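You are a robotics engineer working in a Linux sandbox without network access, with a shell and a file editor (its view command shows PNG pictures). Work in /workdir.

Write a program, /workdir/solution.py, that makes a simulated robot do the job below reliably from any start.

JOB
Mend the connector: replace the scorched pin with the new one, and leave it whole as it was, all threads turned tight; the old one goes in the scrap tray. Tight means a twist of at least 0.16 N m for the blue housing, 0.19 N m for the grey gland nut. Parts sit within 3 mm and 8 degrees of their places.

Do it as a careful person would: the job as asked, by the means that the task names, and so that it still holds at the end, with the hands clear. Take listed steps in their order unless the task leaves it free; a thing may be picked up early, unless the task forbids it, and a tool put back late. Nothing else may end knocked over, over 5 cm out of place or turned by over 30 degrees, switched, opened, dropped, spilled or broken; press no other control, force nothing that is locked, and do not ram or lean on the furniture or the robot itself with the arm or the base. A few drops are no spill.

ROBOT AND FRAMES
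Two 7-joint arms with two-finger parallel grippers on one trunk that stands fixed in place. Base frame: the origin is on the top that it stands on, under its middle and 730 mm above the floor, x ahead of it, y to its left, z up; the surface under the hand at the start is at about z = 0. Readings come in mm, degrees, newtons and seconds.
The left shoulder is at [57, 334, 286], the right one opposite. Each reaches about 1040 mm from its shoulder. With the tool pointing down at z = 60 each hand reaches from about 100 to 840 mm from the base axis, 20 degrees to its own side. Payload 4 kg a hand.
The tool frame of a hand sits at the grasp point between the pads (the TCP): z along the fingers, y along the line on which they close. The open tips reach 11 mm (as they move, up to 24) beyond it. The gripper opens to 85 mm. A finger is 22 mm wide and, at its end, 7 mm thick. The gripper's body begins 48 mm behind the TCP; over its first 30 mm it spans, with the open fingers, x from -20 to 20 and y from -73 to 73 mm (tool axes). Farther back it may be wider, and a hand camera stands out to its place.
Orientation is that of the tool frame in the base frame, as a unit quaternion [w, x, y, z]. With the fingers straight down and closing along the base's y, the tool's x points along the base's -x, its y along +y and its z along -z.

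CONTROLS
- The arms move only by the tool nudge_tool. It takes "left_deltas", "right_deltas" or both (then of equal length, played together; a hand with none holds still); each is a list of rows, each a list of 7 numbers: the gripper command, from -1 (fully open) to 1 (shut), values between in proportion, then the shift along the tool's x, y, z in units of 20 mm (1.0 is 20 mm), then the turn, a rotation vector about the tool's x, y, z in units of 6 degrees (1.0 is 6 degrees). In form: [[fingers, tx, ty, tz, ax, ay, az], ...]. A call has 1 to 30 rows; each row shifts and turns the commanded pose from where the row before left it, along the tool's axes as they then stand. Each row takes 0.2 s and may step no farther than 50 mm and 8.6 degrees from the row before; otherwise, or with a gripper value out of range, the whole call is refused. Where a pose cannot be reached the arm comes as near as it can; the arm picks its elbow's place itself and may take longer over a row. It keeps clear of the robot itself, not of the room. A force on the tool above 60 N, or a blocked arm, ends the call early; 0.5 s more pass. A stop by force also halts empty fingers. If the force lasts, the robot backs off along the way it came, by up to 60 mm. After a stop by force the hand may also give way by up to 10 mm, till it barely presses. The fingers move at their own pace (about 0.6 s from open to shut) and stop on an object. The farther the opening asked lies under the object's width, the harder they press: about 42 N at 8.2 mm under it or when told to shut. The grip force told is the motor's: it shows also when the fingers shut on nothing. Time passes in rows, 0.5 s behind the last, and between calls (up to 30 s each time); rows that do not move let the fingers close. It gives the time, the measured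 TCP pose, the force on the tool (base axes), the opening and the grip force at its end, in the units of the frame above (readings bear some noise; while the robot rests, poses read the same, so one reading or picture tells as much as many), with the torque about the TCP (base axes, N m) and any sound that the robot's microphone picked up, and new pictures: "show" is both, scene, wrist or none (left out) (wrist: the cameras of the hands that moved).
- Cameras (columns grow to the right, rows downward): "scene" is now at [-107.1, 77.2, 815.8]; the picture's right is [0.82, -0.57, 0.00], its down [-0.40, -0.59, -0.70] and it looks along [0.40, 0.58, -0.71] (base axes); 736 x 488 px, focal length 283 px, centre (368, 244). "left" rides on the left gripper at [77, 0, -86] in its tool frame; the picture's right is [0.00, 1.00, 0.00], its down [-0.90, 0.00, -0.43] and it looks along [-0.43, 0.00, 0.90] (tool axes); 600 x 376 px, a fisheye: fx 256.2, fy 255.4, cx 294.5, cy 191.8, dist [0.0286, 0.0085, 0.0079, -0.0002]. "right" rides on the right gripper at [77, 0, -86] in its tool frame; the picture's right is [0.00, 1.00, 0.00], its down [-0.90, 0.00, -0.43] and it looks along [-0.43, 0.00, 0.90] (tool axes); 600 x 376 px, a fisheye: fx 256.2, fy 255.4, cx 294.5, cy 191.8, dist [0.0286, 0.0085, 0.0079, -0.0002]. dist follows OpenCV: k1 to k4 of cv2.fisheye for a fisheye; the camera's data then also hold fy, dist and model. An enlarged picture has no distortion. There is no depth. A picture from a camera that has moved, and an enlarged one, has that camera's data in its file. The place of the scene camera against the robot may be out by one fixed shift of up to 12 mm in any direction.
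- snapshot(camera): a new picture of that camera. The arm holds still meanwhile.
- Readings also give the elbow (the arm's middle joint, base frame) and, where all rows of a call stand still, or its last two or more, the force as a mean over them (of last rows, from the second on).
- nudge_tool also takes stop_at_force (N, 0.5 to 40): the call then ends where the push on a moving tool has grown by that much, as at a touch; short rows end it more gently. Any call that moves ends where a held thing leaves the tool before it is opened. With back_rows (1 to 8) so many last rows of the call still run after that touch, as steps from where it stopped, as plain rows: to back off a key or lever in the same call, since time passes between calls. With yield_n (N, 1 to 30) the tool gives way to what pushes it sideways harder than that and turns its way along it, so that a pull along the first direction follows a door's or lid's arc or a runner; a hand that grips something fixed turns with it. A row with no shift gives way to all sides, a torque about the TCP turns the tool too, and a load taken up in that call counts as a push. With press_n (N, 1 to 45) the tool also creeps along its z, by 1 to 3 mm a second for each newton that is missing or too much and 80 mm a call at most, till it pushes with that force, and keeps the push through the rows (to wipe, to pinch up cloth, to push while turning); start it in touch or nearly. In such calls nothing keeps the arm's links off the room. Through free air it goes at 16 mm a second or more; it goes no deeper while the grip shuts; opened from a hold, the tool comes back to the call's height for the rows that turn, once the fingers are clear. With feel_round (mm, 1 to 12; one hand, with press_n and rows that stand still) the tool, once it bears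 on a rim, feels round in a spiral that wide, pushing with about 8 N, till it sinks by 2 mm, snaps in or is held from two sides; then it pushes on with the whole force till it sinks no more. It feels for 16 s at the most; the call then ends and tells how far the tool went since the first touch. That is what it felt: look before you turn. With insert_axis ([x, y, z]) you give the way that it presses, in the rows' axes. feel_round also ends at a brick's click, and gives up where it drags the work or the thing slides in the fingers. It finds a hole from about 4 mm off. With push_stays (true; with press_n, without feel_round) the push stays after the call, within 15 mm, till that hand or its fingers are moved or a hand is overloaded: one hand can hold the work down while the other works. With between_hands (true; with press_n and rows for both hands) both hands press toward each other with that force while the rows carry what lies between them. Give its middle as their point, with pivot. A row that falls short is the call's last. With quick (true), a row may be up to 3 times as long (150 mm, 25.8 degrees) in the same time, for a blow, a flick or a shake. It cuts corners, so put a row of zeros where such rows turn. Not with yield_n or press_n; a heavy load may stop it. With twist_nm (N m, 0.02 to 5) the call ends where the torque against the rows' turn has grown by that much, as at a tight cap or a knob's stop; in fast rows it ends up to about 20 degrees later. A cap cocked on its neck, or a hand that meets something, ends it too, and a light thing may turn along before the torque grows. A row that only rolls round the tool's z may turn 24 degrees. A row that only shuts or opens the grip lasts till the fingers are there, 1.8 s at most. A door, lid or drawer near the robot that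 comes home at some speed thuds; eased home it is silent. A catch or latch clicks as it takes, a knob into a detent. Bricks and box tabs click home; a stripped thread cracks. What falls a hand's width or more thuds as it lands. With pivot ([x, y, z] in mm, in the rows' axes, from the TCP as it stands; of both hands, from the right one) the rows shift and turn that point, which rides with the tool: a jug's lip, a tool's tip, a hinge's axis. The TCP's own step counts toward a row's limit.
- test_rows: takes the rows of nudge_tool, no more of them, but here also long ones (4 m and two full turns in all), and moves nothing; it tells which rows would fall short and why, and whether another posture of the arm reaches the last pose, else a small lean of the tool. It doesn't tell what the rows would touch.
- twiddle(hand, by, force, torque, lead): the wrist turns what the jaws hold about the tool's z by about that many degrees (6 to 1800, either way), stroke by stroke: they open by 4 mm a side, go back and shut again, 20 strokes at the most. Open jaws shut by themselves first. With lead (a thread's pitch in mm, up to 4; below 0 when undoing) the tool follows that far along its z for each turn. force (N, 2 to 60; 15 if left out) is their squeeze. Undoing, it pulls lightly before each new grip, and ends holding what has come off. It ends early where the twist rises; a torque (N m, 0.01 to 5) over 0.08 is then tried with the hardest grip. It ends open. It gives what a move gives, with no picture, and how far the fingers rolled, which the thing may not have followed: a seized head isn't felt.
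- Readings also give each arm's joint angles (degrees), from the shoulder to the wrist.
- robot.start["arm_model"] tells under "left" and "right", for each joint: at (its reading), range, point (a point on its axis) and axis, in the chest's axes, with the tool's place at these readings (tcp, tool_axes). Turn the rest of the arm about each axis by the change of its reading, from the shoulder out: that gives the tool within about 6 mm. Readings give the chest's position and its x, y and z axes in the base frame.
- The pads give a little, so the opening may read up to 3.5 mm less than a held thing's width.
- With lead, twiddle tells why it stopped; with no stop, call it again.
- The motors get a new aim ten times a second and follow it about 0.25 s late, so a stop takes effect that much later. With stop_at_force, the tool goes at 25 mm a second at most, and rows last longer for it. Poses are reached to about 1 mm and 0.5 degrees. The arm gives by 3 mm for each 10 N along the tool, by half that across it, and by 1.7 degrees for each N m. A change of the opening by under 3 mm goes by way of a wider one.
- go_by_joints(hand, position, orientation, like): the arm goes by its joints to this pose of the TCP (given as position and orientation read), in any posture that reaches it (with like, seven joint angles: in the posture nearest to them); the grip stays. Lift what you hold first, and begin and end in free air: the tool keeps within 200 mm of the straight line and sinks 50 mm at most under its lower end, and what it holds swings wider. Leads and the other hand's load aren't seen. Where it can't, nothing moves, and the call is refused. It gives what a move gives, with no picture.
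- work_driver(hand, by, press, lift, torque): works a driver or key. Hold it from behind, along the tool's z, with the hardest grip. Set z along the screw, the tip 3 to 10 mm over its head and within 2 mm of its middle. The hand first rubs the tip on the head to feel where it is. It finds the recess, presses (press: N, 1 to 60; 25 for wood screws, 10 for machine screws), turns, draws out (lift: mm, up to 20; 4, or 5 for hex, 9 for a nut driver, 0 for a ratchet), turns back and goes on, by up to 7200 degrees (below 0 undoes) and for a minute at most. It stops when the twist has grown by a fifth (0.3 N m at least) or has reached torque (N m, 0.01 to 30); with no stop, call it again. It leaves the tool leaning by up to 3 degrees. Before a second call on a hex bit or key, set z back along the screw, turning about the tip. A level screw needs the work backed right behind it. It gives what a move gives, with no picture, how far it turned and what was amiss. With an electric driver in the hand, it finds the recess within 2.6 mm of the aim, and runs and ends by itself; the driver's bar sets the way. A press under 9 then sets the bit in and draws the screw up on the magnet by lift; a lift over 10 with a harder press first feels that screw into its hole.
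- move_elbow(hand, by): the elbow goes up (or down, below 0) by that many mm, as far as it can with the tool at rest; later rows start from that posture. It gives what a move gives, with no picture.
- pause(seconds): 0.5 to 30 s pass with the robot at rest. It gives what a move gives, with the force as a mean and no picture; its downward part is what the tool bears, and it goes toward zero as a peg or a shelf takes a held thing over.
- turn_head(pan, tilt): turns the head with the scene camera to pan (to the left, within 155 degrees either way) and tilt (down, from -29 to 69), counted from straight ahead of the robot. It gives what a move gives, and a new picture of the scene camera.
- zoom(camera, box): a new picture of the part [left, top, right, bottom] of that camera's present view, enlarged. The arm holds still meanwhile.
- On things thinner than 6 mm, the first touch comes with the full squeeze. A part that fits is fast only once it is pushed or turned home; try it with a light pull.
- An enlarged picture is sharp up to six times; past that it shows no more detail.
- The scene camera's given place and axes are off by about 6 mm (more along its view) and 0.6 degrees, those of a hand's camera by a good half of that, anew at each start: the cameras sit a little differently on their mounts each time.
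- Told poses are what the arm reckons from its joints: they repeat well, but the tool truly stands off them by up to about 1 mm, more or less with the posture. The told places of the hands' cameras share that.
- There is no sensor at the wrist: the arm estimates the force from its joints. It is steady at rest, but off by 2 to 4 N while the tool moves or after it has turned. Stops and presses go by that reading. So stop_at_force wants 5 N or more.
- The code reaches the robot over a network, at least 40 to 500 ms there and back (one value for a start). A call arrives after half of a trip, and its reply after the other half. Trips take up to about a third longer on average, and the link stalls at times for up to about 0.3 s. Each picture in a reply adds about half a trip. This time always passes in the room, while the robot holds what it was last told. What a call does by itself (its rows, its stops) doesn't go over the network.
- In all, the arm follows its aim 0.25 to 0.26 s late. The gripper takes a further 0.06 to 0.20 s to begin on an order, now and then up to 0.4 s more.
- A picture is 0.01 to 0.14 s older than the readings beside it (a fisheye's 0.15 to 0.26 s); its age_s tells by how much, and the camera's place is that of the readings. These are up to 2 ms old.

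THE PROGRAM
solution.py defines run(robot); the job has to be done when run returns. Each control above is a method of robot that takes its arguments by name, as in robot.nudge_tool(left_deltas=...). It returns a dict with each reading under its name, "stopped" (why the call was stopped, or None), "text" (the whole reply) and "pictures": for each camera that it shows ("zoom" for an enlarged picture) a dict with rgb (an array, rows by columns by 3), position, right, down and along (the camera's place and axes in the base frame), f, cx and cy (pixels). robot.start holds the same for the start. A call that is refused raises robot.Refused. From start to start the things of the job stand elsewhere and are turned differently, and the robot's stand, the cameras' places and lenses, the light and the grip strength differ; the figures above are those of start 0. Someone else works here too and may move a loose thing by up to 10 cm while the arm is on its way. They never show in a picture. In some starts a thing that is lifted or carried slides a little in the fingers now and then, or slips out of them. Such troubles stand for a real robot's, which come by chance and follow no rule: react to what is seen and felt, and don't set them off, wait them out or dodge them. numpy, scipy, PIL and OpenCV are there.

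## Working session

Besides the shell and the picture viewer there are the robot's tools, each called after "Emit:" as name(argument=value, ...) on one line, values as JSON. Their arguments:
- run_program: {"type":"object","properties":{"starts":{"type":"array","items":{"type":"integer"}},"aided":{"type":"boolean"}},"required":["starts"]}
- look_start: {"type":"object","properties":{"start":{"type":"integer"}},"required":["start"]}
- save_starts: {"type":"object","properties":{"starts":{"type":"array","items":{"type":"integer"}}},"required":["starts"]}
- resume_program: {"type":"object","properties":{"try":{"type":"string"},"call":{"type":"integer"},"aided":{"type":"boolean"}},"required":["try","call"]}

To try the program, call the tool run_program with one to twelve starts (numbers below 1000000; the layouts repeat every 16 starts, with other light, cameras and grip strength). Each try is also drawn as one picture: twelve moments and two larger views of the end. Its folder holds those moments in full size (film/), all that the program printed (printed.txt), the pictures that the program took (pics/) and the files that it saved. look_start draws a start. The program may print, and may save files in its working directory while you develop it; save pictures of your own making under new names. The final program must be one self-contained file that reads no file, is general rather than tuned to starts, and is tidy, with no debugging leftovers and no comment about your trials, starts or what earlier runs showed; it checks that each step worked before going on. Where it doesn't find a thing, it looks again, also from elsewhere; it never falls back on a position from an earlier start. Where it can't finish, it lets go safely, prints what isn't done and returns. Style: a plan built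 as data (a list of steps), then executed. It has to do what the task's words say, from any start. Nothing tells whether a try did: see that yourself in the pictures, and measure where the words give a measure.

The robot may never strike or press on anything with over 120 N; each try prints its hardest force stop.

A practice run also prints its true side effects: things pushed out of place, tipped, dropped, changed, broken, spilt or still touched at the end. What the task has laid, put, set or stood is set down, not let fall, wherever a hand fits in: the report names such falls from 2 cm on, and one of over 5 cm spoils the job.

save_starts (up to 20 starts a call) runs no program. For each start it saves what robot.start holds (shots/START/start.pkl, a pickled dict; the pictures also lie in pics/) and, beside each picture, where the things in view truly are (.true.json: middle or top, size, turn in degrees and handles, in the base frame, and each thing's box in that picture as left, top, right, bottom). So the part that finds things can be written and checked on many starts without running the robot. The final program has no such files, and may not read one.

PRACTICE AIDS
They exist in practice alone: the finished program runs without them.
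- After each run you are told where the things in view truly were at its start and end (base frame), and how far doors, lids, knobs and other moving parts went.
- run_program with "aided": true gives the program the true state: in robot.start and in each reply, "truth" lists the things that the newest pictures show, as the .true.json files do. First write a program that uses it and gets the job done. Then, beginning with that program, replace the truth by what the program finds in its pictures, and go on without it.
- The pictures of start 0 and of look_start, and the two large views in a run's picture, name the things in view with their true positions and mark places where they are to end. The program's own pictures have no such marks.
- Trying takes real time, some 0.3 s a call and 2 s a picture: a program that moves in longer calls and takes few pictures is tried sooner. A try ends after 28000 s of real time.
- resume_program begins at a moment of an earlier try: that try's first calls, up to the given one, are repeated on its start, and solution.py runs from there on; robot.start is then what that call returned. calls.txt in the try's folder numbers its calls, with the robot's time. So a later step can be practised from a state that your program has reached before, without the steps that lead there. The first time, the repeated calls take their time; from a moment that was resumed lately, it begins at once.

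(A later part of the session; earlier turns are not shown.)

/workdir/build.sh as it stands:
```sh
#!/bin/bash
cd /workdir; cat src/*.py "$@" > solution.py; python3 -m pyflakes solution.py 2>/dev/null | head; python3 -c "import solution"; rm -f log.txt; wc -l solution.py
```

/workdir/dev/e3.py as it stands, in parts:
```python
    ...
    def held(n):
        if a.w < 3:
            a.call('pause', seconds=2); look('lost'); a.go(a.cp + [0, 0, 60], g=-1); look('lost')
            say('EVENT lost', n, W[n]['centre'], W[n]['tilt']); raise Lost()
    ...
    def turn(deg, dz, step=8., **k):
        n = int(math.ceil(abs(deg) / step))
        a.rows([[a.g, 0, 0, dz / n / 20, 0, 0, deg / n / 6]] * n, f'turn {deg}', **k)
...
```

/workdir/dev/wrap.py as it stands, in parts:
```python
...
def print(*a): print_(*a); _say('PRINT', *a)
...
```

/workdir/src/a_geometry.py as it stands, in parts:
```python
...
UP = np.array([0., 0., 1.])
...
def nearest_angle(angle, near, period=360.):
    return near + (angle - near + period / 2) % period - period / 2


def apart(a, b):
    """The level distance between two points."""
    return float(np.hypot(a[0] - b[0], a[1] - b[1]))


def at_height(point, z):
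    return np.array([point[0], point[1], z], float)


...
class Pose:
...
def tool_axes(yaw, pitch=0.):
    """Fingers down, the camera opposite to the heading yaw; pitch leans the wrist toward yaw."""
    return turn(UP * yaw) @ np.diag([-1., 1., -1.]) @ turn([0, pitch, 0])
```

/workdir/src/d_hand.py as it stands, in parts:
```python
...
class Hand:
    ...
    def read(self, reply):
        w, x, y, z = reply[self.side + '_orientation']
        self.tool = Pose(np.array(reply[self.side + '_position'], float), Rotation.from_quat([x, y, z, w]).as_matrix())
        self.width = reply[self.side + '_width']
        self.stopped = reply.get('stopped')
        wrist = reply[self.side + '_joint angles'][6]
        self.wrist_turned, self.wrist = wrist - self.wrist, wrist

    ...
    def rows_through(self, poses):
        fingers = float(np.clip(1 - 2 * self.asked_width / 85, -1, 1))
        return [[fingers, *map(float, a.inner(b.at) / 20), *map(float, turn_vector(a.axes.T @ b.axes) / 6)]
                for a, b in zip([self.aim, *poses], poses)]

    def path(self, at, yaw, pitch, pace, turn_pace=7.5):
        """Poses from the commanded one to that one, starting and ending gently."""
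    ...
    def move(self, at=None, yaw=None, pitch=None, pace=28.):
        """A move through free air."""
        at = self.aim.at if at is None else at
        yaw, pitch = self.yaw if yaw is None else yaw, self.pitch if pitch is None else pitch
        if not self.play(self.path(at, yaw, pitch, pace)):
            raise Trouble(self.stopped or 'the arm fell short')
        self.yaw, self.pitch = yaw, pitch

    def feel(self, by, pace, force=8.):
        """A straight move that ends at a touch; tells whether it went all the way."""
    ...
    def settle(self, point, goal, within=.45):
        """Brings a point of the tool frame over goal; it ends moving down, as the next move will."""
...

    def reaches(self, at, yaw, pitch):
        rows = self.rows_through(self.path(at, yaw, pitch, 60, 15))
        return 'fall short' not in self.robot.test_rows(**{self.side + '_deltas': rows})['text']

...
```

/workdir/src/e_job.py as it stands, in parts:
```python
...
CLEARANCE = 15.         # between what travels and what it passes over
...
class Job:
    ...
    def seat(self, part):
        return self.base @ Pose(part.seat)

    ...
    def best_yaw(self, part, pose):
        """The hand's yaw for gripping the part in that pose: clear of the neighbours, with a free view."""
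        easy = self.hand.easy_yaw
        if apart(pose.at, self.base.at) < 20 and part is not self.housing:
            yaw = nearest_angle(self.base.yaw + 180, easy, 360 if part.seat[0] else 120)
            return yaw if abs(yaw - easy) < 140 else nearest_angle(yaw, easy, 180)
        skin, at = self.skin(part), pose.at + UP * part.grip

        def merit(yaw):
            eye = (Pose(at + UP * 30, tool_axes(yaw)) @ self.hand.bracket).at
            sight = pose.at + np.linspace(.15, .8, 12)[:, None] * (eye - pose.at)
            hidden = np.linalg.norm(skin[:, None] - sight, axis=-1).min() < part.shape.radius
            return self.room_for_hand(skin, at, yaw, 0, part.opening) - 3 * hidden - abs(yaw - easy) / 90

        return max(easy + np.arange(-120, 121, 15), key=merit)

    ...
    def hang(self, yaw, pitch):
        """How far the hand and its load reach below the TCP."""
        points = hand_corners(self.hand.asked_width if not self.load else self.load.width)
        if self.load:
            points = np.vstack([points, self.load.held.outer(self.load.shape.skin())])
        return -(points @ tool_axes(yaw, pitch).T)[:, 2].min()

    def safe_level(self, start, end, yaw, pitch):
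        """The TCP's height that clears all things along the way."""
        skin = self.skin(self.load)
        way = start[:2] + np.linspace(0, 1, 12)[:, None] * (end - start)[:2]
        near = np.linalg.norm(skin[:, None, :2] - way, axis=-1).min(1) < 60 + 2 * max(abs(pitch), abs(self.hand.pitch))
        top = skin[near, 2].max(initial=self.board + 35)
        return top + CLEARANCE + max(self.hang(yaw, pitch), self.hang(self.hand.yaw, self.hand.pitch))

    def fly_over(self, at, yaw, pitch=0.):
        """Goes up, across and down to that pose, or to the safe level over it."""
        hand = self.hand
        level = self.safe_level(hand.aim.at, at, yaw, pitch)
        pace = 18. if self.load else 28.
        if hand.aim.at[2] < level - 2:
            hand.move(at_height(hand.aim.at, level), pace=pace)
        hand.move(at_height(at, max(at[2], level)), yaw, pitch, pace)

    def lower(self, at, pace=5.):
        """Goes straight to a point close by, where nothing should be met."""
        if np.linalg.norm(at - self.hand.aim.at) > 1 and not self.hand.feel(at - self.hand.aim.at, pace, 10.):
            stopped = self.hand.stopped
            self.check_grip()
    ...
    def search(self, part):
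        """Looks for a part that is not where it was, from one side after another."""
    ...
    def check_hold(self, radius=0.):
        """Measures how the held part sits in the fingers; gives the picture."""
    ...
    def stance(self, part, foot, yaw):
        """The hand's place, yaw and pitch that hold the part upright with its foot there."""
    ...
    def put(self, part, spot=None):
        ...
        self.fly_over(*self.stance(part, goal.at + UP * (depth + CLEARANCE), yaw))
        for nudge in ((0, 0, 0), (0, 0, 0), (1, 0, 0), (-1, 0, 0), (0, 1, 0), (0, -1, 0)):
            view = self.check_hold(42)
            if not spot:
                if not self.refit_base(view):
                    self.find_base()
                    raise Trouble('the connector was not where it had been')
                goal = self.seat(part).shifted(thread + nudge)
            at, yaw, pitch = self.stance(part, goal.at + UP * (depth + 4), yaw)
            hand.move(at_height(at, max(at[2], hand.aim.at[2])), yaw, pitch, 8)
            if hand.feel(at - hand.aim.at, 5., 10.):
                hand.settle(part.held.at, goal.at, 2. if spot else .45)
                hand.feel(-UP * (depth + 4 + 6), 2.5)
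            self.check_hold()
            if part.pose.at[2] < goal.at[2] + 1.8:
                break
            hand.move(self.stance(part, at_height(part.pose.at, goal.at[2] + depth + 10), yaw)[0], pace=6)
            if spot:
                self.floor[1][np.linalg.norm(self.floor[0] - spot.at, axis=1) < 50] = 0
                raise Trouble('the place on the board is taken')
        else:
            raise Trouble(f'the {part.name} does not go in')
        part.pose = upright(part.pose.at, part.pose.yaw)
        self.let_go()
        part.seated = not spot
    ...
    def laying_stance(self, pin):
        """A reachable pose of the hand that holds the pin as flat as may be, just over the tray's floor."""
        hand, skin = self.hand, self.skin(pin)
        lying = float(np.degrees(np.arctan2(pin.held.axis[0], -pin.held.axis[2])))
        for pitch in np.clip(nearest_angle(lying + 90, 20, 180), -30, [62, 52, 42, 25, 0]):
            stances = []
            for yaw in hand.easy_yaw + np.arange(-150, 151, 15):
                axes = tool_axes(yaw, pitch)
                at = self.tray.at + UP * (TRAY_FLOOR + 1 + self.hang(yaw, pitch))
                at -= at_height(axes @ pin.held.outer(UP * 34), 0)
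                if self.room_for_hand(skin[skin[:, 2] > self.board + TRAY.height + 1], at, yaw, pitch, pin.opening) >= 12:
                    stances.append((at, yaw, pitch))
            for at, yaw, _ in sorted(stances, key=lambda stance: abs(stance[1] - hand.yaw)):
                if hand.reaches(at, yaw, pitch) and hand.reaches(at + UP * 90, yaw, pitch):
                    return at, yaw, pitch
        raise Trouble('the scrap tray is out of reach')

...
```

```bash
cd /workdir && python3 - <<'EOF'
import re
p='src/d_hand.py'; s=open(p).read()
s=s.replace('''    def reaches(self, at, yaw, pitch):
        rows = self.rows_through(self.path(at, yaw, pitch, 60, 15))
''','''    def reaches(self, *stances):
        """Whether the arm can go through these places, yaws and pitches in turn."""
        rows = self.rows_through([Pose(at, tool_axes(yaw, pitch)) for at, yaw, pitch in stances])
''')
open(p,'w').write(s)
p='src/e_job.py'; s=open(p).read()
s=s.replace('''        easy = self.hand.easy_yaw
        if apart(pose.at, self.base.at) < 20 and part is not self.housing:
            yaw = nearest_angle(self.base.yaw + 180, easy, 360 if part.seat[0] else 120)
            return yaw if abs(yaw - easy) < 140 else nearest_angle(yaw, easy, 180)
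        skin, at = self.skin(part), pose.at + UP * part.grip
''','''        easy = usual = self.hand.easy_yaw
        if part.width < 20:
            usual = nearest_angle(self.base.yaw + 180, easy, 120 if part is self.keeper else 360)
            usual = usual if abs(usual - easy) < 140 else nearest_angle(usual, easy, 180)
        if apart(pose.at, self.base.at) < 20:
            return usual
        skin, at = self.skin(part), pose.at + UP * part.grip
''')
s=s.replace('''- 3 * hidden - abs(yaw - easy) / 90

        return max(easy + np.arange(-120, 121, 15), key=merit)''','''- 3 * hidden - abs(yaw - usual) / 90

        return max([usual, *(easy + np.arange(-120, 121, 15))], key=merit)''')
s=s.replace('''        return top + CLEARANCE + max(self.hang(yaw, pitch), self.hang(self.hand.yaw, self.hand.pitch))
''','''        return top + CLEARANCE + max(self.hang(0, lean) for lean in (self.hand.pitch, 0, pitch))
''')
s=s.replace('''            hand.move(at_height(hand.aim.at, level), pace=pace)
        hand.move(at_height(at, max(at[2], level)), yaw, pitch, pace)
''','''            hand.move(at_height(hand.aim.at, level), pace=pace)
        if abs(hand.pitch) > 25 and abs(yaw - hand.yaw) > 25:
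            hand.move(pitch=0)
        if abs(pitch) > 25 and abs(yaw - hand.yaw) > 25:
            hand.move(yaw=yaw)
        hand.move(at_height(at, max(at[2], level)), yaw, pitch, pace)
''')
s=s.replace("if hand.reaches(at, yaw, pitch) and hand.reaches(at + UP * 90, yaw, pitch):",
 "if hand.reaches((hand.aim.at, yaw, 0), (at + UP * 110, yaw, pitch), (at, yaw, pitch)):")
s=s.replace('''            at, yaw, pitch = self.stance(part, goal.at + UP * (depth + 4), yaw)
            hand.move(at_height(at, max(at[2], hand.aim.at[2])), yaw, pitch, 8)
            if hand.feel(at - hand.aim.at, 5., 10.):
                hand.settle(part.held.at, goal.at, 2. if spot else .45)
                hand.feel(-UP * (depth + 4 + 6), 2.5)
            self.check_hold()
            if part.pose.at[2] < goal.at[2] + 1.8:
                break
''','''            at, yaw, pitch = self.stance(part, goal.at, yaw)
            hand.move(at_height(at, max(at[2] + depth + 4, hand.aim.at[2])), yaw, pitch, 8)
            halts = [depth + 4, 5] if depth and part.width > 20 else [depth + 4]
            for halt in halts:
                if not hand.feel(UP * (at[2] + halt - hand.aim.at[2]), 4., 9.):
                    break
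                hand.settle(part.held.at, goal.at, 2. if spot else .45)
            else:
                hand.feel(-UP * (halts[-1] + 6), 2.5)
            self.check_hold()
            if part.pose.at[2] < goal.at[2] + 1.8 and (spot or apart(part.pose.at, self.seat(part).at) < 1.5):
                break
''')
open(p,'w').write(s)
EOF
./build.sh dev/wrap.py
cat > dev/sum.py <<'EOF'
import sys,glob,re,os
for d in sorted(glob.glob('/workdir/runs/%s_*'%sys.argv[1]), key=lambda x:int(x.split('start')[-1])):
    L=open(d+'/log.txt').read().split('\n') if os.path.exists(d+'/log.txt') else []
    t=[re.search(r' t=(\d+)',l) for l in L]; t=[m.group(1) for m in t if m]
    print('==',os.path.basename(d),'t=',t[-1:] , 'calls',sum(l.startswith('#') for l in L))
    step=''
    for i,l in enumerate(L):
        if l.startswith('STEP'): step=l[5:]
        if l.startswith('PRINT') and 'is mended' not in l: print('   ',i+1,l[:200])
        m=re.search(r'fit (\w+) x(\d+) q=([\d.]+)',l)
        if m and float(m.group(3))<float(sys.argv[2] if len(sys.argv)>2 else .7): print('   ',i+1,step[:22],l.strip()[:110])
        if 'CAL' in l and float(l.split()[-1])<.9: print('   ',l)
        if 'fall short' in l: print('   ',i+1,'short')
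    import collections
    c=collections.Counter()
    for l in L:
        if l.startswith('STEP'): step=l[5:]
        if re.match(r'#\d+ look<check_hold<put',l): c[step]+=1
    print('    puts:',{k:v for k,v in c.items() if v!=2})
EOF
```

```text
1308 solution.py
```

Emit:
run_program(starts=[0,9,13,14,18,19], aided=true)

```text
start 0: the program ran to its end; ended at 151 s after 108 calls; force stops 0; side effects: none; picture: runs/020_start0/film.png
truly, at the start (base frame, mm): new pin middle [354.0, 495.0, 43.0], turned -135.0 degrees; blue shroud middle [399.0, 619.0, 49.0], turned -135.0 degrees; blue housing middle [400.0, 619.0, 105.0], turned -135.0 degrees; grey gland nut middle [400.0, 619.0, 143.0], turned -135.0 degrees; scrap top [251.0, 541.0, 14.0], turned -135.0 degrees; switch bar leaflet middle [513.0, -32.0, 133.0], turned -135.0 degrees; white face plate middle [332.0, -7.0, 15.0], turned -135.0 degrees; frame rest middle [410.0, 71.0, 5.0], turned -135.0 degrees; grey back box middle [347.0, 134.0, 13.0], turned -135.0 degrees; black grid middle [488.0, 148.0, 15.0], turned -135.0 degrees; cream dimmer knob middle [247.0, 0.0, 8.0], turned -135.0 degrees; red rocker middle [209.0, 39.0, 6.0], turned -135.0 degrees; scrap tray middle [251.0, 541.0, 21.0], turned -135.0 degrees; orange lens middle [205.0, -42.0, 7.0], turned -135.0 degrees; blue rocker middle [166.0, -4.0, 6.0], turned -135.0 degrees; red switch module middle [481.0, 254.0, 13.0], turned -135.0 degrees
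truly, at the end (base frame, mm): new pin middle [354.0, 495.0, 43.0], turned -135.0 degrees; black cord clamp middle [400.0, 619.0, 119.0], turned -135.0 degrees; blue shroud middle [399.0, 619.0, 49.0], turned -135.0 degrees; blue housing middle [400.0, 619.0, 105.0], turned -135.0 degrees; grey gland nut middle [400.0, 619.0, 143.0], turned -135.0 degrees; scrap top [251.0, 541.0, 14.0], turned -135.0 degrees; steel holder middle [400.0, 619.0, 28.0], turned -135.0 degrees; repair work board middle [400.0, 619.0, 20.0], turned -135.0 degrees; black skirt ring middle [509.0, 502.0, 14.0], turned -135.0 degrees; scrap tray middle [251.0, 541.0, 21.0], turned -135.0 degrees; brass lamp shell middle [460.0, 452.0, 13.0], turned -135.0 degrees; blue switch module middle [417.0, 403.0, 13.0], turned -135.0 degrees; switch bar leaflet middle [513.0, -32.0, 133.0], turned -135.0 degrees; black skirt ring middle [562.0, 449.0, 14.0], turned -135.0 degrees; brass lamp shell middle [513.0, 399.0, 13.0], turned -135.0 degrees; white face plate middle [332.0, -7.0, 15.0], turned -135.0 degrees
find the connector: the views of the connector do not agree
find the connector: the views of the connector do not agree
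find the connector: the views of the connector do not agree
find the connector: the views of the connector do not agree
find the connector: the views of the connector do not agree
Not done: find the connector; find the tray, the new pin and room to work; unscrew the housing and set it aside; set aside the liner with the cord clamp; tell which pin is scorched; set aside the pin keeper; lay the scorched pin in the scrap tray; put in the new pin; put back the pin keeper; put back the liner with the cord clamp; put back the housing; screw the housing tight; screw the gland nut tight

start 9: the program ran to its end; ended at 526 s after 292 calls; force stops 0; side effects: none; picture: runs/020_start9/film.png
truly, at the start (base frame, mm): new pin middle [354.0, 424.0, 43.0], turned -135.0 degrees; black cord clamp middle [400.0, 548.0, 119.0], turned -135.0 degrees; blue shroud middle [399.0, 548.0, 49.0], turned -135.0 degrees; blue housing middle [400.0, 548.0, 105.0], turned -135.0 degrees; grey gland nut middle [400.0, 548.0, 143.0], turned -135.0 degrees; scrap top [259.0, 457.0, 14.0], turned 0.0 degrees; switch bar leaflet middle [513.0, -103.0, 133.0], turned -135.0 degrees; grey back box middle [346.0, 64.0, 13.0], turned -135.0 degrees; frame rest middle [410.0, 0.0, 5.0], turned -135.0 degrees; black grid middle [488.0, 78.0, 15.0], turned -135.0 degrees; white face plate middle [332.0, -78.0, 15.0], turned -135.0 degrees; cream dimmer knob middle [247.0, -71.0, 8.0], turned -135.0 degrees; red switch module middle [481.0, 184.0, 13.0], turned -135.0 degrees; steel holder middle [400.0, 548.0, 28.0], turned -135.0 degrees; red rocker middle [209.0, -32.0, 6.0], turned -135.0 degrees; black skirt ring middle [509.0, 431.0, 14.0], turned -135.0 degrees
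truly, at the end (base frame, mm): new pin middle [416.0, 553.0, 64.0], turned -131.0 degrees; blue pin middle [401.0, 537.0, 64.0], turned -132.0 degrees; green pin middle [423.0, 532.0, 64.0], turned -131.0 degrees; red pin keeper middle [413.0, 540.0, 93.0], turned -132.0 degrees; white liner middle [413.0, 540.0, 99.0], turned -131.0 degrees; black cord clamp middle [413.0, 540.0, 120.0], turned -131.0 degrees; blue shroud middle [413.0, 541.0, 50.0], turned -131.0 degrees; blue housing middle [413.0, 541.0, 110.0], turned -80.0 degrees; grey gland nut middle [413.0, 541.0, 148.0], turned -80.0 degrees; scorched pin middle [259.0, 457.0, 19.0], turned -170.0 degrees; scrap top [259.0, 456.0, 14.0], turned 0.0 degrees; steel holder middle [413.0, 541.0, 28.0], turned -132.0 degrees; repair work board middle [400.0, 548.0, 20.0], turned -135.0 degrees; switch bar leaflet middle [513.0, -103.0, 133.0], turned -135.0 degrees; grey back box middle [346.0, 64.0, 13.0], turned -135.0 degrees; frame rest middle [410.0, 0.0, 5.0], turned -135.0 degrees
tell which pin is scorched: the arm fell short
screw the housing tight: the housing is not to be seen
screw the housing tight: the housing is not to be seen
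screw the housing tight: the housing is not to be seen
screw the housing tight: the housing is not to be seen
screw the housing tight: the housing is not to be seen
Not done: screw the housing tight; screw the gland nut tight

start 13: the program ran to its end; ended at 450 s after 245 calls; force stops 0; side effects: none; picture: runs/020_start13/film.png
truly, at the start (base frame, mm): new pin middle [354.0, 424.0, 43.0], turned -135.0 degrees; black cord clamp middle [400.0, 548.0, 119.0], turned -135.0 degrees; blue shroud middle [399.0, 548.0, 49.0], turned -135.0 degrees; blue housing middle [400.0, 548.0, 105.0], turned -135.0 degrees; grey gland nut middle [400.0, 548.0, 143.0], turned -135.0 degrees; scrap top [258.0, 445.0, 14.0], turned 47.0 degrees; switch bar leaflet middle [513.0, -103.0, 133.0], turned -135.0 degrees; grey back box middle [346.0, 64.0, 13.0], turned -135.0 degrees; frame rest middle [410.0, 0.0, 5.0], turned -135.0 degrees; black grid middle [488.0, 78.0, 15.0], turned -135.0 degrees; white face plate middle [332.0, -78.0, 15.0], turned -135.0 degrees; cream dimmer knob middle [247.0, -71.0, 8.0], turned -135.0 degrees; red switch module middle [481.0, 184.0, 13.0], turned -135.0 degrees; red rocker middle [209.0, -32.0, 6.0], turned -135.0 degrees; grey dimmer module middle [428.0, 237.0, 14.0], turned -135.0 degrees; orange lens middle [205.0, -113.0, 7.0], turned -135.0 degrees
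truly, at the end (base frame, mm): new pin middle [404.0, 560.0, 63.0], turned -145.0 degrees; blue pin middle [386.0, 547.0, 63.0], turned -145.0 degrees; green pin middle [406.0, 538.0, 63.0], turned -146.0 degrees; red pin keeper middle [399.0, 549.0, 92.0], turned -145.0 degrees; black cord clamp middle [399.0, 549.0, 119.0], turned -146.0 degrees; blue shroud middle [398.0, 548.0, 49.0], turned -145.0 degrees; blue housing middle [398.0, 548.0, 105.0], turned 145.0 degrees; grey gland nut middle [398.0, 548.0, 143.0], turned 145.0 degrees; scorched pin middle [261.0, 448.0, 19.0], turned -173.0 degrees; scrap top [260.0, 445.0, 14.0], turned 48.0 degrees; steel holder middle [398.0, 548.0, 28.0], turned -145.0 degrees; switch bar leaflet middle [513.0, -103.0, 133.0], turned -135.0 degrees; grey back box middle [346.0, 64.0, 13.0], turned -135.0 degrees; repair work board middle [400.0, 548.0, 20.0], turned -135.0 degrees; frame rest middle [410.0, 0.0, 5.0], turned -135.0 degrees; black grid middle [488.0, 78.0, 15.0], turned -135.0 degrees
The connector is mended and the scorched pin lies in the scrap tray.

start 14: the program ran to its end; ended at 146 s after 108 calls; force stops 0; side effects: none; picture: runs/020_start14/film.png
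truly, at the start (base frame, mm): new pin middle [389.0, 460.0, 43.0], turned -135.0 degrees; blue shroud middle [435.0, 584.0, 49.0], turned -135.0 degrees; blue housing middle [435.0, 583.0, 105.0], turned -135.0 degrees; grey gland nut middle [435.0, 583.0, 143.0], turned -135.0 degrees; scrap top [286.0, 506.0, 14.0], turned -135.0 degrees; switch bar leaflet middle [549.0, -68.0, 133.0], turned -135.0 degrees; white face plate middle [368.0, -42.0, 15.0], turned -135.0 degrees; grey back box middle [382.0, 99.0, 13.0], turned -135.0 degrees; frame rest middle [445.0, 35.0, 5.0], turned -135.0 degrees; cream dimmer knob middle [283.0, -35.0, 8.0], turned -135.0 degrees; red rocker middle [244.0, 4.0, 6.0], turned -135.0 degrees; orange lens middle [240.0, -78.0, 7.0], turned -135.0 degrees; black grid middle [523.0, 113.0, 15.0], turned -135.0 degrees; blue rocker middle [202.0, -39.0, 6.0], turned -135.0 degrees; blue terminal strip middle [173.0, 18.0, 8.0], turned -135.0 degrees; red terminal strip middle [138.0, 53.0, 8.0], turned -135.0 degrees
truly, at the end (base frame, mm): new pin middle [389.0, 460.0, 43.0], turned -135.0 degrees; black cord clamp middle [435.0, 583.0, 119.0], turned -135.0 degrees; blue shroud middle [435.0, 584.0, 49.0], turned -135.0 degrees; blue housing middle [435.0, 583.0, 105.0], turned -135.0 degrees; grey gland nut middle [435.0, 583.0, 143.0], turned -135.0 degrees; scrap top [286.0, 506.0, 14.0], turned -135.0 degrees; steel holder middle [435.0, 583.0, 28.0], turned -135.0 degrees; repair work board middle [435.0, 583.0, 20.0], turned -135.0 degrees; black skirt ring middle [544.0, 467.0, 14.0], turned -135.0 degrees; scrap tray middle [286.0, 506.0, 21.0], turned -135.0 degrees; brass lamp shell middle [495.0, 417.0, 13.0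], turned -135.0 degrees; switch bar leaflet middle [549.0, -68.0, 133.0], turned -135.0 degrees; white face plate middle [368.0, -42.0, 15.0], turned -135.0 degrees; blue switch module middle [453.0, 368.0, 13.0], turned -135.0 degrees; grey back box middle [382.0, 99.0, 13.0], turned -135.0 degrees; frame rest middle [445.0, 35.0, 5.0], turned -135.0 degrees
find the connector: the views of the connector do not agree
find the connector: the views of the connector do not agree
find the connector: the views of the connector do not agree
find the connector: the views of the connector do not agree
find the connector: the views of the connector do not agree
Not done: find the connector; find the tray, the new pin and room to work; unscrew the housing and set it aside; set aside the liner with the cord clamp; tell which pin is scorched; set aside the pin keeper; lay the scorched pin in the scrap tray; put in the new pin; put back the pin keeper; put back the liner with the cord clamp; put back the housing; screw the housing tight; screw the gland nut tight

start 18: the program ran to its end; ended at 454 s after 257 calls; force stops 0; side effects: none; picture: runs/020_start18/film.png
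truly, at the start (base frame, mm): new pin middle [354.0, 495.0, 43.0], turned -135.0 degrees; blue shroud middle [399.0, 619.0, 49.0], turned -135.0 degrees; blue housing middle [400.0, 619.0, 105.0], turned -135.0 degrees; grey gland nut middle [400.0, 619.0, 143.0], turned -135.0 degrees; scrap top [251.0, 541.0, 14.0], turned -135.0 degrees; switch bar leaflet middle [513.0, -32.0, 133.0], turned -135.0 degrees; white face plate middle [332.0, -7.0, 15.0], turned -135.0 degrees; frame rest middle [410.0, 71.0, 5.0], turned -135.0 degrees; grey back box middle [346.0, 134.0, 13.0], turned -135.0 degrees; black grid middle [488.0, 148.0, 15.0], turned -135.0 degrees; cream dimmer knob middle [247.0, 0.0, 8.0], turned -135.0 degrees; red rocker middle [209.0, 39.0, 6.0], turned -135.0 degrees; orange lens middle [205.0, -42.0, 7.0], turned -135.0 degrees; blue rocker middle [166.0, -4.0, 6.0], turned -135.0 degrees; red switch module middle [481.0, 255.0, 13.0], turned -135.0 degrees; blue terminal strip middle [138.0, 53.0, 8.0], turned -135.0 degrees
truly, at the end (base frame, mm): new pin middle [403.0, 630.0, 63.0], turned -135.0 degrees; blue pin middle [387.0, 615.0, 63.0], turned -135.0 degrees; green pin middle [409.0, 609.0, 63.0], turned -135.0 degrees; red pin keeper middle [400.0, 618.0, 92.0], turned -136.0 degrees; white liner middle [400.0, 618.0, 98.0], turned -135.0 degrees; black cord clamp middle [400.0, 618.0, 119.0], turned -135.0 degrees; blue shroud middle [399.0, 619.0, 49.0], turned -135.0 degrees; blue housing middle [400.0, 619.0, 105.0], turned 156.0 degrees; grey gland nut middle [400.0, 619.0, 143.0], turned 156.0 degrees; scorched pin middle [250.0, 536.0, 19.0], turned 81.0 degrees; scrap top [251.0, 541.0, 14.0], turned -135.0 degrees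; switch bar leaflet middle [513.0, -32.0, 133.0], turned -135.0 degrees; steel holder middle [400.0, 619.0, 28.0], turned -135.0 degrees; white face plate middle [332.0, -7.0, 15.0], turned -135.0 degrees; repair work board middle [399.0, 619.0, 20.0], turned -135.0 degrees; frame rest middle [410.0, 71.0, 5.0], turned -135.0 degrees
The connector is mended and the scorched pin lies in the scrap tray.

start 19: the program ran to its end; ended at 309 s after 160 calls; force stops 0; side effects: none; picture: runs/020_start19/film.png
truly, at the start (base frame, mm): new pin middle [354.0, 424.0, 43.0], turned -135.0 degrees; black cord clamp middle [400.0, 548.0, 119.0], turned -135.0 degrees; blue shroud middle [399.0, 548.0, 49.0], turned -135.0 degrees; blue housing middle [400.0, 548.0, 105.0], turned -135.0 degrees; grey gland nut middle [400.0, 548.0, 143.0], turned -135.0 degrees; scrap top [251.0, 470.0, 14.0], turned -135.0 degrees; steel holder middle [400.0, 548.0, 28.0], turned -135.0 degrees; repair work board middle [400.0, 548.0, 20.0], turned -135.0 degrees; switch bar leaflet middle [513.0, -103.0, 133.0], turned -135.0 degrees; scrap tray middle [251.0, 470.0, 21.0], turned -135.0 degrees; black skirt ring middle [509.0, 431.0, 14.0], turned -135.0 degrees; brass lamp shell middle [460.0, 382.0, 13.0], turned -135.0 degrees; white face plate middle [332.0, -78.0, 15.0], turned -135.0 degrees; frame rest middle [410.0, 0.0, 5.0], turned -135.0 degrees; grey back box middle [346.0, 64.0, 13.0], turned -135.0 degrees; blue switch module middle [417.0, 332.0, 13.0], turned -135.0 degrees
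truly, at the end (base frame, mm): new pin middle [403.0, 560.0, 63.0], turned -135.0 degrees; blue pin middle [388.0, 545.0, 63.0], turned -135.0 degrees; green pin middle [409.0, 539.0, 63.0], turned -135.0 degrees; red pin keeper middle [404.0, 660.0, 24.0], turned -153.0 degrees; white liner middle [512.0, 580.0, 25.0], turned -120.0 degrees; black cord clamp middle [512.0, 580.0, 46.0], turned -120.0 degrees; blue shroud middle [400.0, 548.0, 49.0], turned -135.0 degrees; blue housing middle [491.0, 665.0, 49.0], turned 156.0 degrees; grey gland nut middle [491.0, 665.0, 87.0], turned 156.0 degrees; scorched pin middle [252.0, 472.0, 19.0], turned 88.0 degrees; scrap top [251.0, 470.0, 14.0], turned -135.0 degrees; steel holder middle [400.0, 548.0, 28.0], turned -135.0 degrees; repair work board middle [400.0, 548.0, 20.0], turned -135.0 degrees; switch bar leaflet middle [513.0, -103.0, 133.0], turned -135.0 degrees; black skirt ring middle [509.0, 431.0, 14.0], turned -135.0 degrees; scrap tray middle [251.0, 470.0, 21.0], turned -135.0 degrees
lay the scorched pin in the scrap tray: the arm fell short
put back the pin keeper: the arm fell short
put back the pin keeper: the arm fell short
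put back the pin keeper: the arm fell short
put back the pin keeper: the arm fell short
put back the pin keeper: the arm fell short
Not done: put back the pin keeper; put back the liner with the cord clamp; put back the housing; screw the housing tight; screw the gland nut tight
```

```bash
cd /workdir && python3 dev/sum.py 020 | cut -c1-190; grep -n "CAL\|fit HOUS\|scan HOUS" runs/020_start0/log.txt | head -12;  grep -n "CAL" runs/020_start*/log.txt | cut -c1-140; ls runs/020_start0/pics | head -20
```

```text
== 020_start0 t= ['150'] calls 108
       CAL [-0.24, -0.29, 0.08] [0.01, -0.01, -0.0] [399.39, 624.99, 66.03] 0.37
    26 PRINT find the connector: the views of the connector do not agree
       CAL [-0.57, -0.03, 0.09] [-0.02, -0.04, -0.01] [404.65, 623.38, 66.01] 0.45
    53 PRINT find the connector: the views of the connector do not agree
       CAL [0.15, -0.44, 0.13] [0.02, 0.01, -0.0] [404.32, 623.12, 66.07] 0.26
    80 PRINT find the connector: the views of the connector do not agree
       CAL [-0.5, -0.26, 0.16] [0.01, -0.03, -0.0] [404.61, 621.55, 66.05] 0.29
    107 PRINT find the connector: the views of the connector do not agree
       CAL [-0.5, -0.37, 0.16] [0.02, -0.03, 0.0] [404.49, 620.81, 66.06] 0.35
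    134 PRINT find the connector: the views of the connector do not agree
    136 PRINT Not done: find the connector; find the tray, the new pin and room to work; unscrew the housing and set it aside; set aside the liner with the cord clamp; tell which pin is scor
    puts: {}
== 020_start9 t= ['526'] calls 292
    132 PRINT tell which pin is scorched: the arm fell short
    189 short
    190 short
    191 short
    192 short
    193 short
    194 short
    412 screw the housing tigh fit HOUSING x3 q=0.16 at=[402.9, 547.8, 69.3] yaw=74.8 lean=0.0 hand=[5.3, -4.2, 118.8]
    416 screw the housing tigh fit HOUSING x2 q=0.26 at=[400.0, 541.8, 85.6] yaw=74.8 lean=0.0 hand=[-18.3, 3.1, 73.8]
    419 screw the housing tigh fit HOUSING x3 q=0.30 at=[409.5, 513.8, 12.6] yaw=-0.0 lean=0.0 hand=[-45.3, 29.8, 142.9]
    423 screw the housing tigh fit HOUSING x3 q=0.36 at=[402.4, 541.6, 88.0] yaw=74.8 lean=0.0 hand=[-21.6, -2.4, 70.2]
    426 screw the housing tigh fit HOUSING x3 q=0.31 at=[448.1, 536.0, 11.3] yaw=0.0 lean=0.0 hand=[-79.8, 13.3, 136.4]
    433 screw the housing tigh fit HOUSING x3 q=0.29 at=[422.2, 562.5, 11.5] yaw=0.0 lean=0.0 hand=[-38.2, -30.3, 144.6]
    434 PRINT screw the housing tight: the housing is not to be seen
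    439 screw the housing tigh fit HOUSING x3 q=0.30 at=[402.9, 542.2, 97.2] yaw=74.8 lean=0.0 hand=[-14.9, 3.5, 61.2]
    442 screw the housing tigh fit HOUSING x3 q=0.30 at=[388.1, 480.0, 9.0] yaw=0.0 lean=0.0 hand=[-85.4, 39.0, 136.3]
    446 screw the housing tigh fit HOUSING x3 q=0.35 at=[402.4, 542.0, 88.1] yaw=74.8 lean=0.0 hand=[-20.1, -4.5, 69.3]
    449 screw the housing tigh fit HOUSING x3 q=0.29 at=[447.0, 536.4, 9.6] yaw=-0.0 lean=0.0 hand=[-77.7, 10.3, 137.5]
    456 screw the housing tigh fit HOUSING x3 q=0.37 at=[407.2, 569.2, 9.0] yaw=0.0 lean=0.0 hand=[-49.7, -16.1, 144.2]
    457 PRINT screw the housing tight: the housing is not to be seen
    462 screw the housing tigh fit HOUSING x3 q=0.29 at=[402.9, 542.2, 96.9] yaw=74.8 lean=0.0 hand=[-14.4, 3.8, 62.4]
    465 screw the housing tigh fit HOUSING x3 q=0.32 at=[410.6, 518.7, 10.6] yaw=0.0 lean=0.0 hand=[-41.6, 25.9, 144.9]
    469 screw the housing tigh fit HOUSING x3 q=0.36 at=[403.0, 541.7, 87.5] yaw=74.8 lean=0.0 hand=[-21.0, -3.3, 70.2]
    472 screw the housing tigh fit HOUSING x3 q=0.32 at=[446.8, 535.7, 10.4] yaw=-0.0 lean=0.0 hand=[-78.0, 11.6, 136.9]
    479 screw the housing tigh fit HOUSING x3 q=0.39 at=[406.6, 568.5, 9.4] yaw=0.0 lean=0.0 hand=[-50.2, -16.8, 143.6]
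    480 PRINT screw the housing tight: the housing is not to be seen
    485 screw the housing tigh fit HOUSING x3 q=0.31 at=[402.6, 541.5, 95.8] yaw=74.8 lean=0.0 hand=[-16.5, 4.1, 62.9]
    488 screw the housing tigh fit HOUSING x3 q=0.32 at=[410.5, 518.3, 9.3] yaw=-0.0 lean=0.0 hand=[-44.1, 26.2, 145.4]
    492 screw the housing tigh fit HOUSING x3 q=0.35 at=[402.4, 541.8, 88.2] yaw=74.8 lean=0.0 hand=[-20.2, -3.7, 70.1]
    495 screw the housing tigh fit HOUSING x3 q=0.30 at=[458.5, 472.1, 9.8] yaw=-0.0 lean=0.0 hand=[-116.3, -40.3, 130.0]
    502 screw the housing tigh fit HOUSING x3 q=0.40 at=[407.3, 568.9, 9.2] yaw=0.0 lean=0.0 hand=[-50.2, -15.9, 143.5]
    503 PRINT screw the housing tight: the housing is not to be seen
    508 screw the housing tigh fit HOUSING x3 q=0.24 at=[397.9, 544.3, 91.8] yaw=74.8 lean=0.0 hand=[-17.0, -0.7, 67.6]
    511 screw the housing tigh fit HOUSING x3 q=0.31 at=[356.5, 485.6, 9.4] yaw=-0.0 lean=0.0 hand=[-102.5, 13.9, 133.8]
    515 screw the housing tigh fit HOUSING x3 q=0.37 at=[402.6, 541.5, 88.4] yaw=74.8 lean=0.0 hand=[-21.2, -2.5, 70.1]
    518 screw the housing tigh fit HOUSING x3 q=0.34 at=[446.5, 536.3, 10.7] yaw=-0.0 lean=0.0 hand=[-78.1, 12.8, 137.4]
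    525 screw the housing tigh fit HOUSING x3 q=0.40 at=[406.5, 568.4, 10.3] yaw=-0.0 lean=0.0 hand=[-50.0, -17.5, 143.1]
    526 PRINT screw the housing tight: the housing is not to be seen
    529 PRINT Not done: screw the housing tight; screw the gland nut tight
    puts: {'put in the new pin': 4}
== 020_start13 t= ['450'] calls 245
       CAL [1.19, -1.79, 4.91] [0.05, 0.04, -0.02] [399.89, 548.47, 66.63] 0.86
    180 short
    181 short
    182 short
    183 short
    184 short
    185 short
    puts: {'put back the liner with the cord clamp': 4}
== 020_start14 t= ['146'] calls 108
       CAL [3.14, 0.57, 1.04] [-0.07, 0.16, -0.01] [433.37, 579.8, 66.22] 0.38
    26 PRINT find the connector: the views of the connector do not agree
       CAL [0.64, -0.43, 1.67] [-0.04, 0.05, 0.0] [433.26, 578.09, 66.38] 0.46
    53 PRINT find the connector: the views of the connector do not agree
       CAL [2.0, 0.41, -0.01] [-0.02, 0.11, 0.0] [431.5, 581.15, 65.97] 0.23
    80 PRINT find the connector: the views of the connector do not agree
       CAL [2.28, 0.1, 1.34] [-0.04, 0.13, -0.0] [431.01, 582.95, 66.38] 0.47
    107 PRINT find the connector: the views of the connector do not agree
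       CAL [2.86, 0.12, 1.14] [-0.05, 0.16, -0.0] [431.28, 582.55, 66.25] 0.46
    134 PRINT find the connector: the views of the connector do not agree
    136 PRINT Not done: find the connector; find the tray, the new pin and room to work; unscrew the housing and set it aside; set aside the liner with the cord clamp; tell which pin is scor
    puts: {}
== 020_start18 t= ['454'] calls 257
    94 set aside the liner wi fit BASE x1 q=0.46 at=[399.5, 618.9, 9.4] yaw=61.5 lean=0.0 hand=[2.2, -0.6, 153.5]
    206 short
    207 short
    208 short
    209 short
    210 short
    211 short
    212 short
    213 short
    puts: {}
== 020_start19 t= ['309'] calls 160
    186 short
    187 short
    188 short
    189 short
    190 short
    191 short
    192 short
    205 PRINT lay the scorched pin in the scrap tray: the arm fell short
    248 PRINT put back the pin keeper: the arm fell short
    251 PRINT put back the pin keeper: the arm fell short
    254 PRINT put back the pin keeper: the arm fell short
    257 PRINT put back the pin keeper: the arm fell short
    260 PRINT put back the pin keeper: the arm fell short
    263 PRINT Not done: put back the pin keeper; put back the liner with the cord clamp; put back the housing; screw the housing tight; screw the gland nut tight
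    puts: {}
2:      scan HOUSING x5 s=0.57 at=[403.8, 625.2, 66.0]
7:      scan HOUSING x1 s=0.68 at=[398.8, 625.2, 66.0]
24:      fit HOUSING x6 q=0.85 at=[398.1, 625.6, 72.0] yaw=0.0 lean=0.4 hand=[-0.1, 0.4, 118.6]
25:   CAL [-0.24, -0.29, 0.08] [0.01, -0.01, -0.0] [399.39, 624.99, 66.03] 0.37
28:      scan HOUSING x2 s=0.56 at=[389.8, 604.5, 66.0]
34:      scan HOUSING x1 s=0.71 at=[404.8, 624.5, 66.0]
51:      fit HOUSING x6 q=0.84 at=[403.1, 624.4, 72.0] yaw=0.0 lean=0.4 hand=[1.5, -1.4, 120.5]
52:   CAL [-0.57, -0.03, 0.09] [-0.02, -0.04, -0.01] [404.65, 623.38, 66.01] 0.45
55:      scan HOUSING x2 s=0.55 at=[389.5, 604.0, 66.0]
61:      scan HOUSING x1 s=0.72 at=[404.5, 624.0, 66.0]
78:      fit HOUSING x6 q=0.87 at=[395.6, 623.6, 70.6] yaw=0.0 lean=0.4 hand=[6.1, 6.0, 122.8]
79:   CAL [0.15, -0.44, 0.13] [0.02, 0.01, -0.0] [404.32, 623.12, 66.07] 0.26
runs/020_start0/log.txt:25:   CAL [-0.24, -0.29, 0.08] [0.01, -0.01, -0.0] [399.39, 624.99, 66.03] 0.37
runs/020_start0/log.txt:52:   CAL [-0.57, -0.03, 0.09] [-0.02, -0.04, -0.01] [404.65, 623.38, 66.01] 0.45
runs/020_start0/log.txt:79:   CAL [0.15, -0.44, 0.13] [0.02, 0.01, -0.0] [404.32, 623.12, 66.07] 0.26
runs/020_start0/log.txt:106:   CAL [-0.5, -0.26, 0.16] [0.01, -0.03, -0.0] [404.61, 621.55, 66.05] 0.29
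runs/020_start0/log.txt:133:   CAL [-0.5, -0.37, 0.16] [0.02, -0.03, 0.0] [404.49, 620.81, 66.06] 0.35
runs/020_start13/log.txt:25:   CAL [1.19, -1.79, 4.91] [0.05, 0.04, -0.02] [399.89, 548.47, 66.63] 0.86
runs/020_start14/log.txt:25:   CAL [3.14, 0.57, 1.04] [-0.07, 0.16, -0.01] [433.37, 579.8, 66.22] 0.38
runs/020_start14/log.txt:52:   CAL [0.64, -0.43, 1.67] [-0.04, 0.05, 0.0] [433.26, 578.09, 66.38] 0.46
runs/020_start14/log.txt:79:   CAL [2.0, 0.41, -0.01] [-0.02, 0.11, 0.0] [431.5, 581.15, 65.97] 0.23
runs/020_start14/log.txt:106:   CAL [2.28, 0.1, 1.34] [-0.04, 0.13, -0.0] [431.01, 582.95, 66.38] 0.47
runs/020_start14/log.txt:133:   CAL [2.86, 0.12, 1.14] [-0.05, 0.16, -0.0] [431.28, 582.55, 66.25] 0.46
runs/020_start18/log.txt:25:   CAL [-2.49, -0.13, -1.01] [-0.03, -0.1, 0.01] [399.12, 617.8, 65.41] 0.95
runs/020_start19/log.txt:25:   CAL [-0.55, 1.67, -5.12] [-0.18, -0.01, 0.01] [399.89, 548.1, 65.04] 0.98
runs/020_start9/log.txt:25:   CAL [1.34, -1.91, -0.32] [0.02, 0.07, -0.01] [400.0, 547.07, 66.21] 0.96
000_left.json
000_left.png
000_right.json
000_right.png
000_scene.json
000_scene.png
005_left.json
005_left.png
007_zoom.json
007_zoom.png
008_left.json
008_left.png
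011_zoom.json
011_zoom.png
012_left.json
012_left.png
014_zoom.json
014_zoom.png
017_zoom.json
017_zoom.png
```

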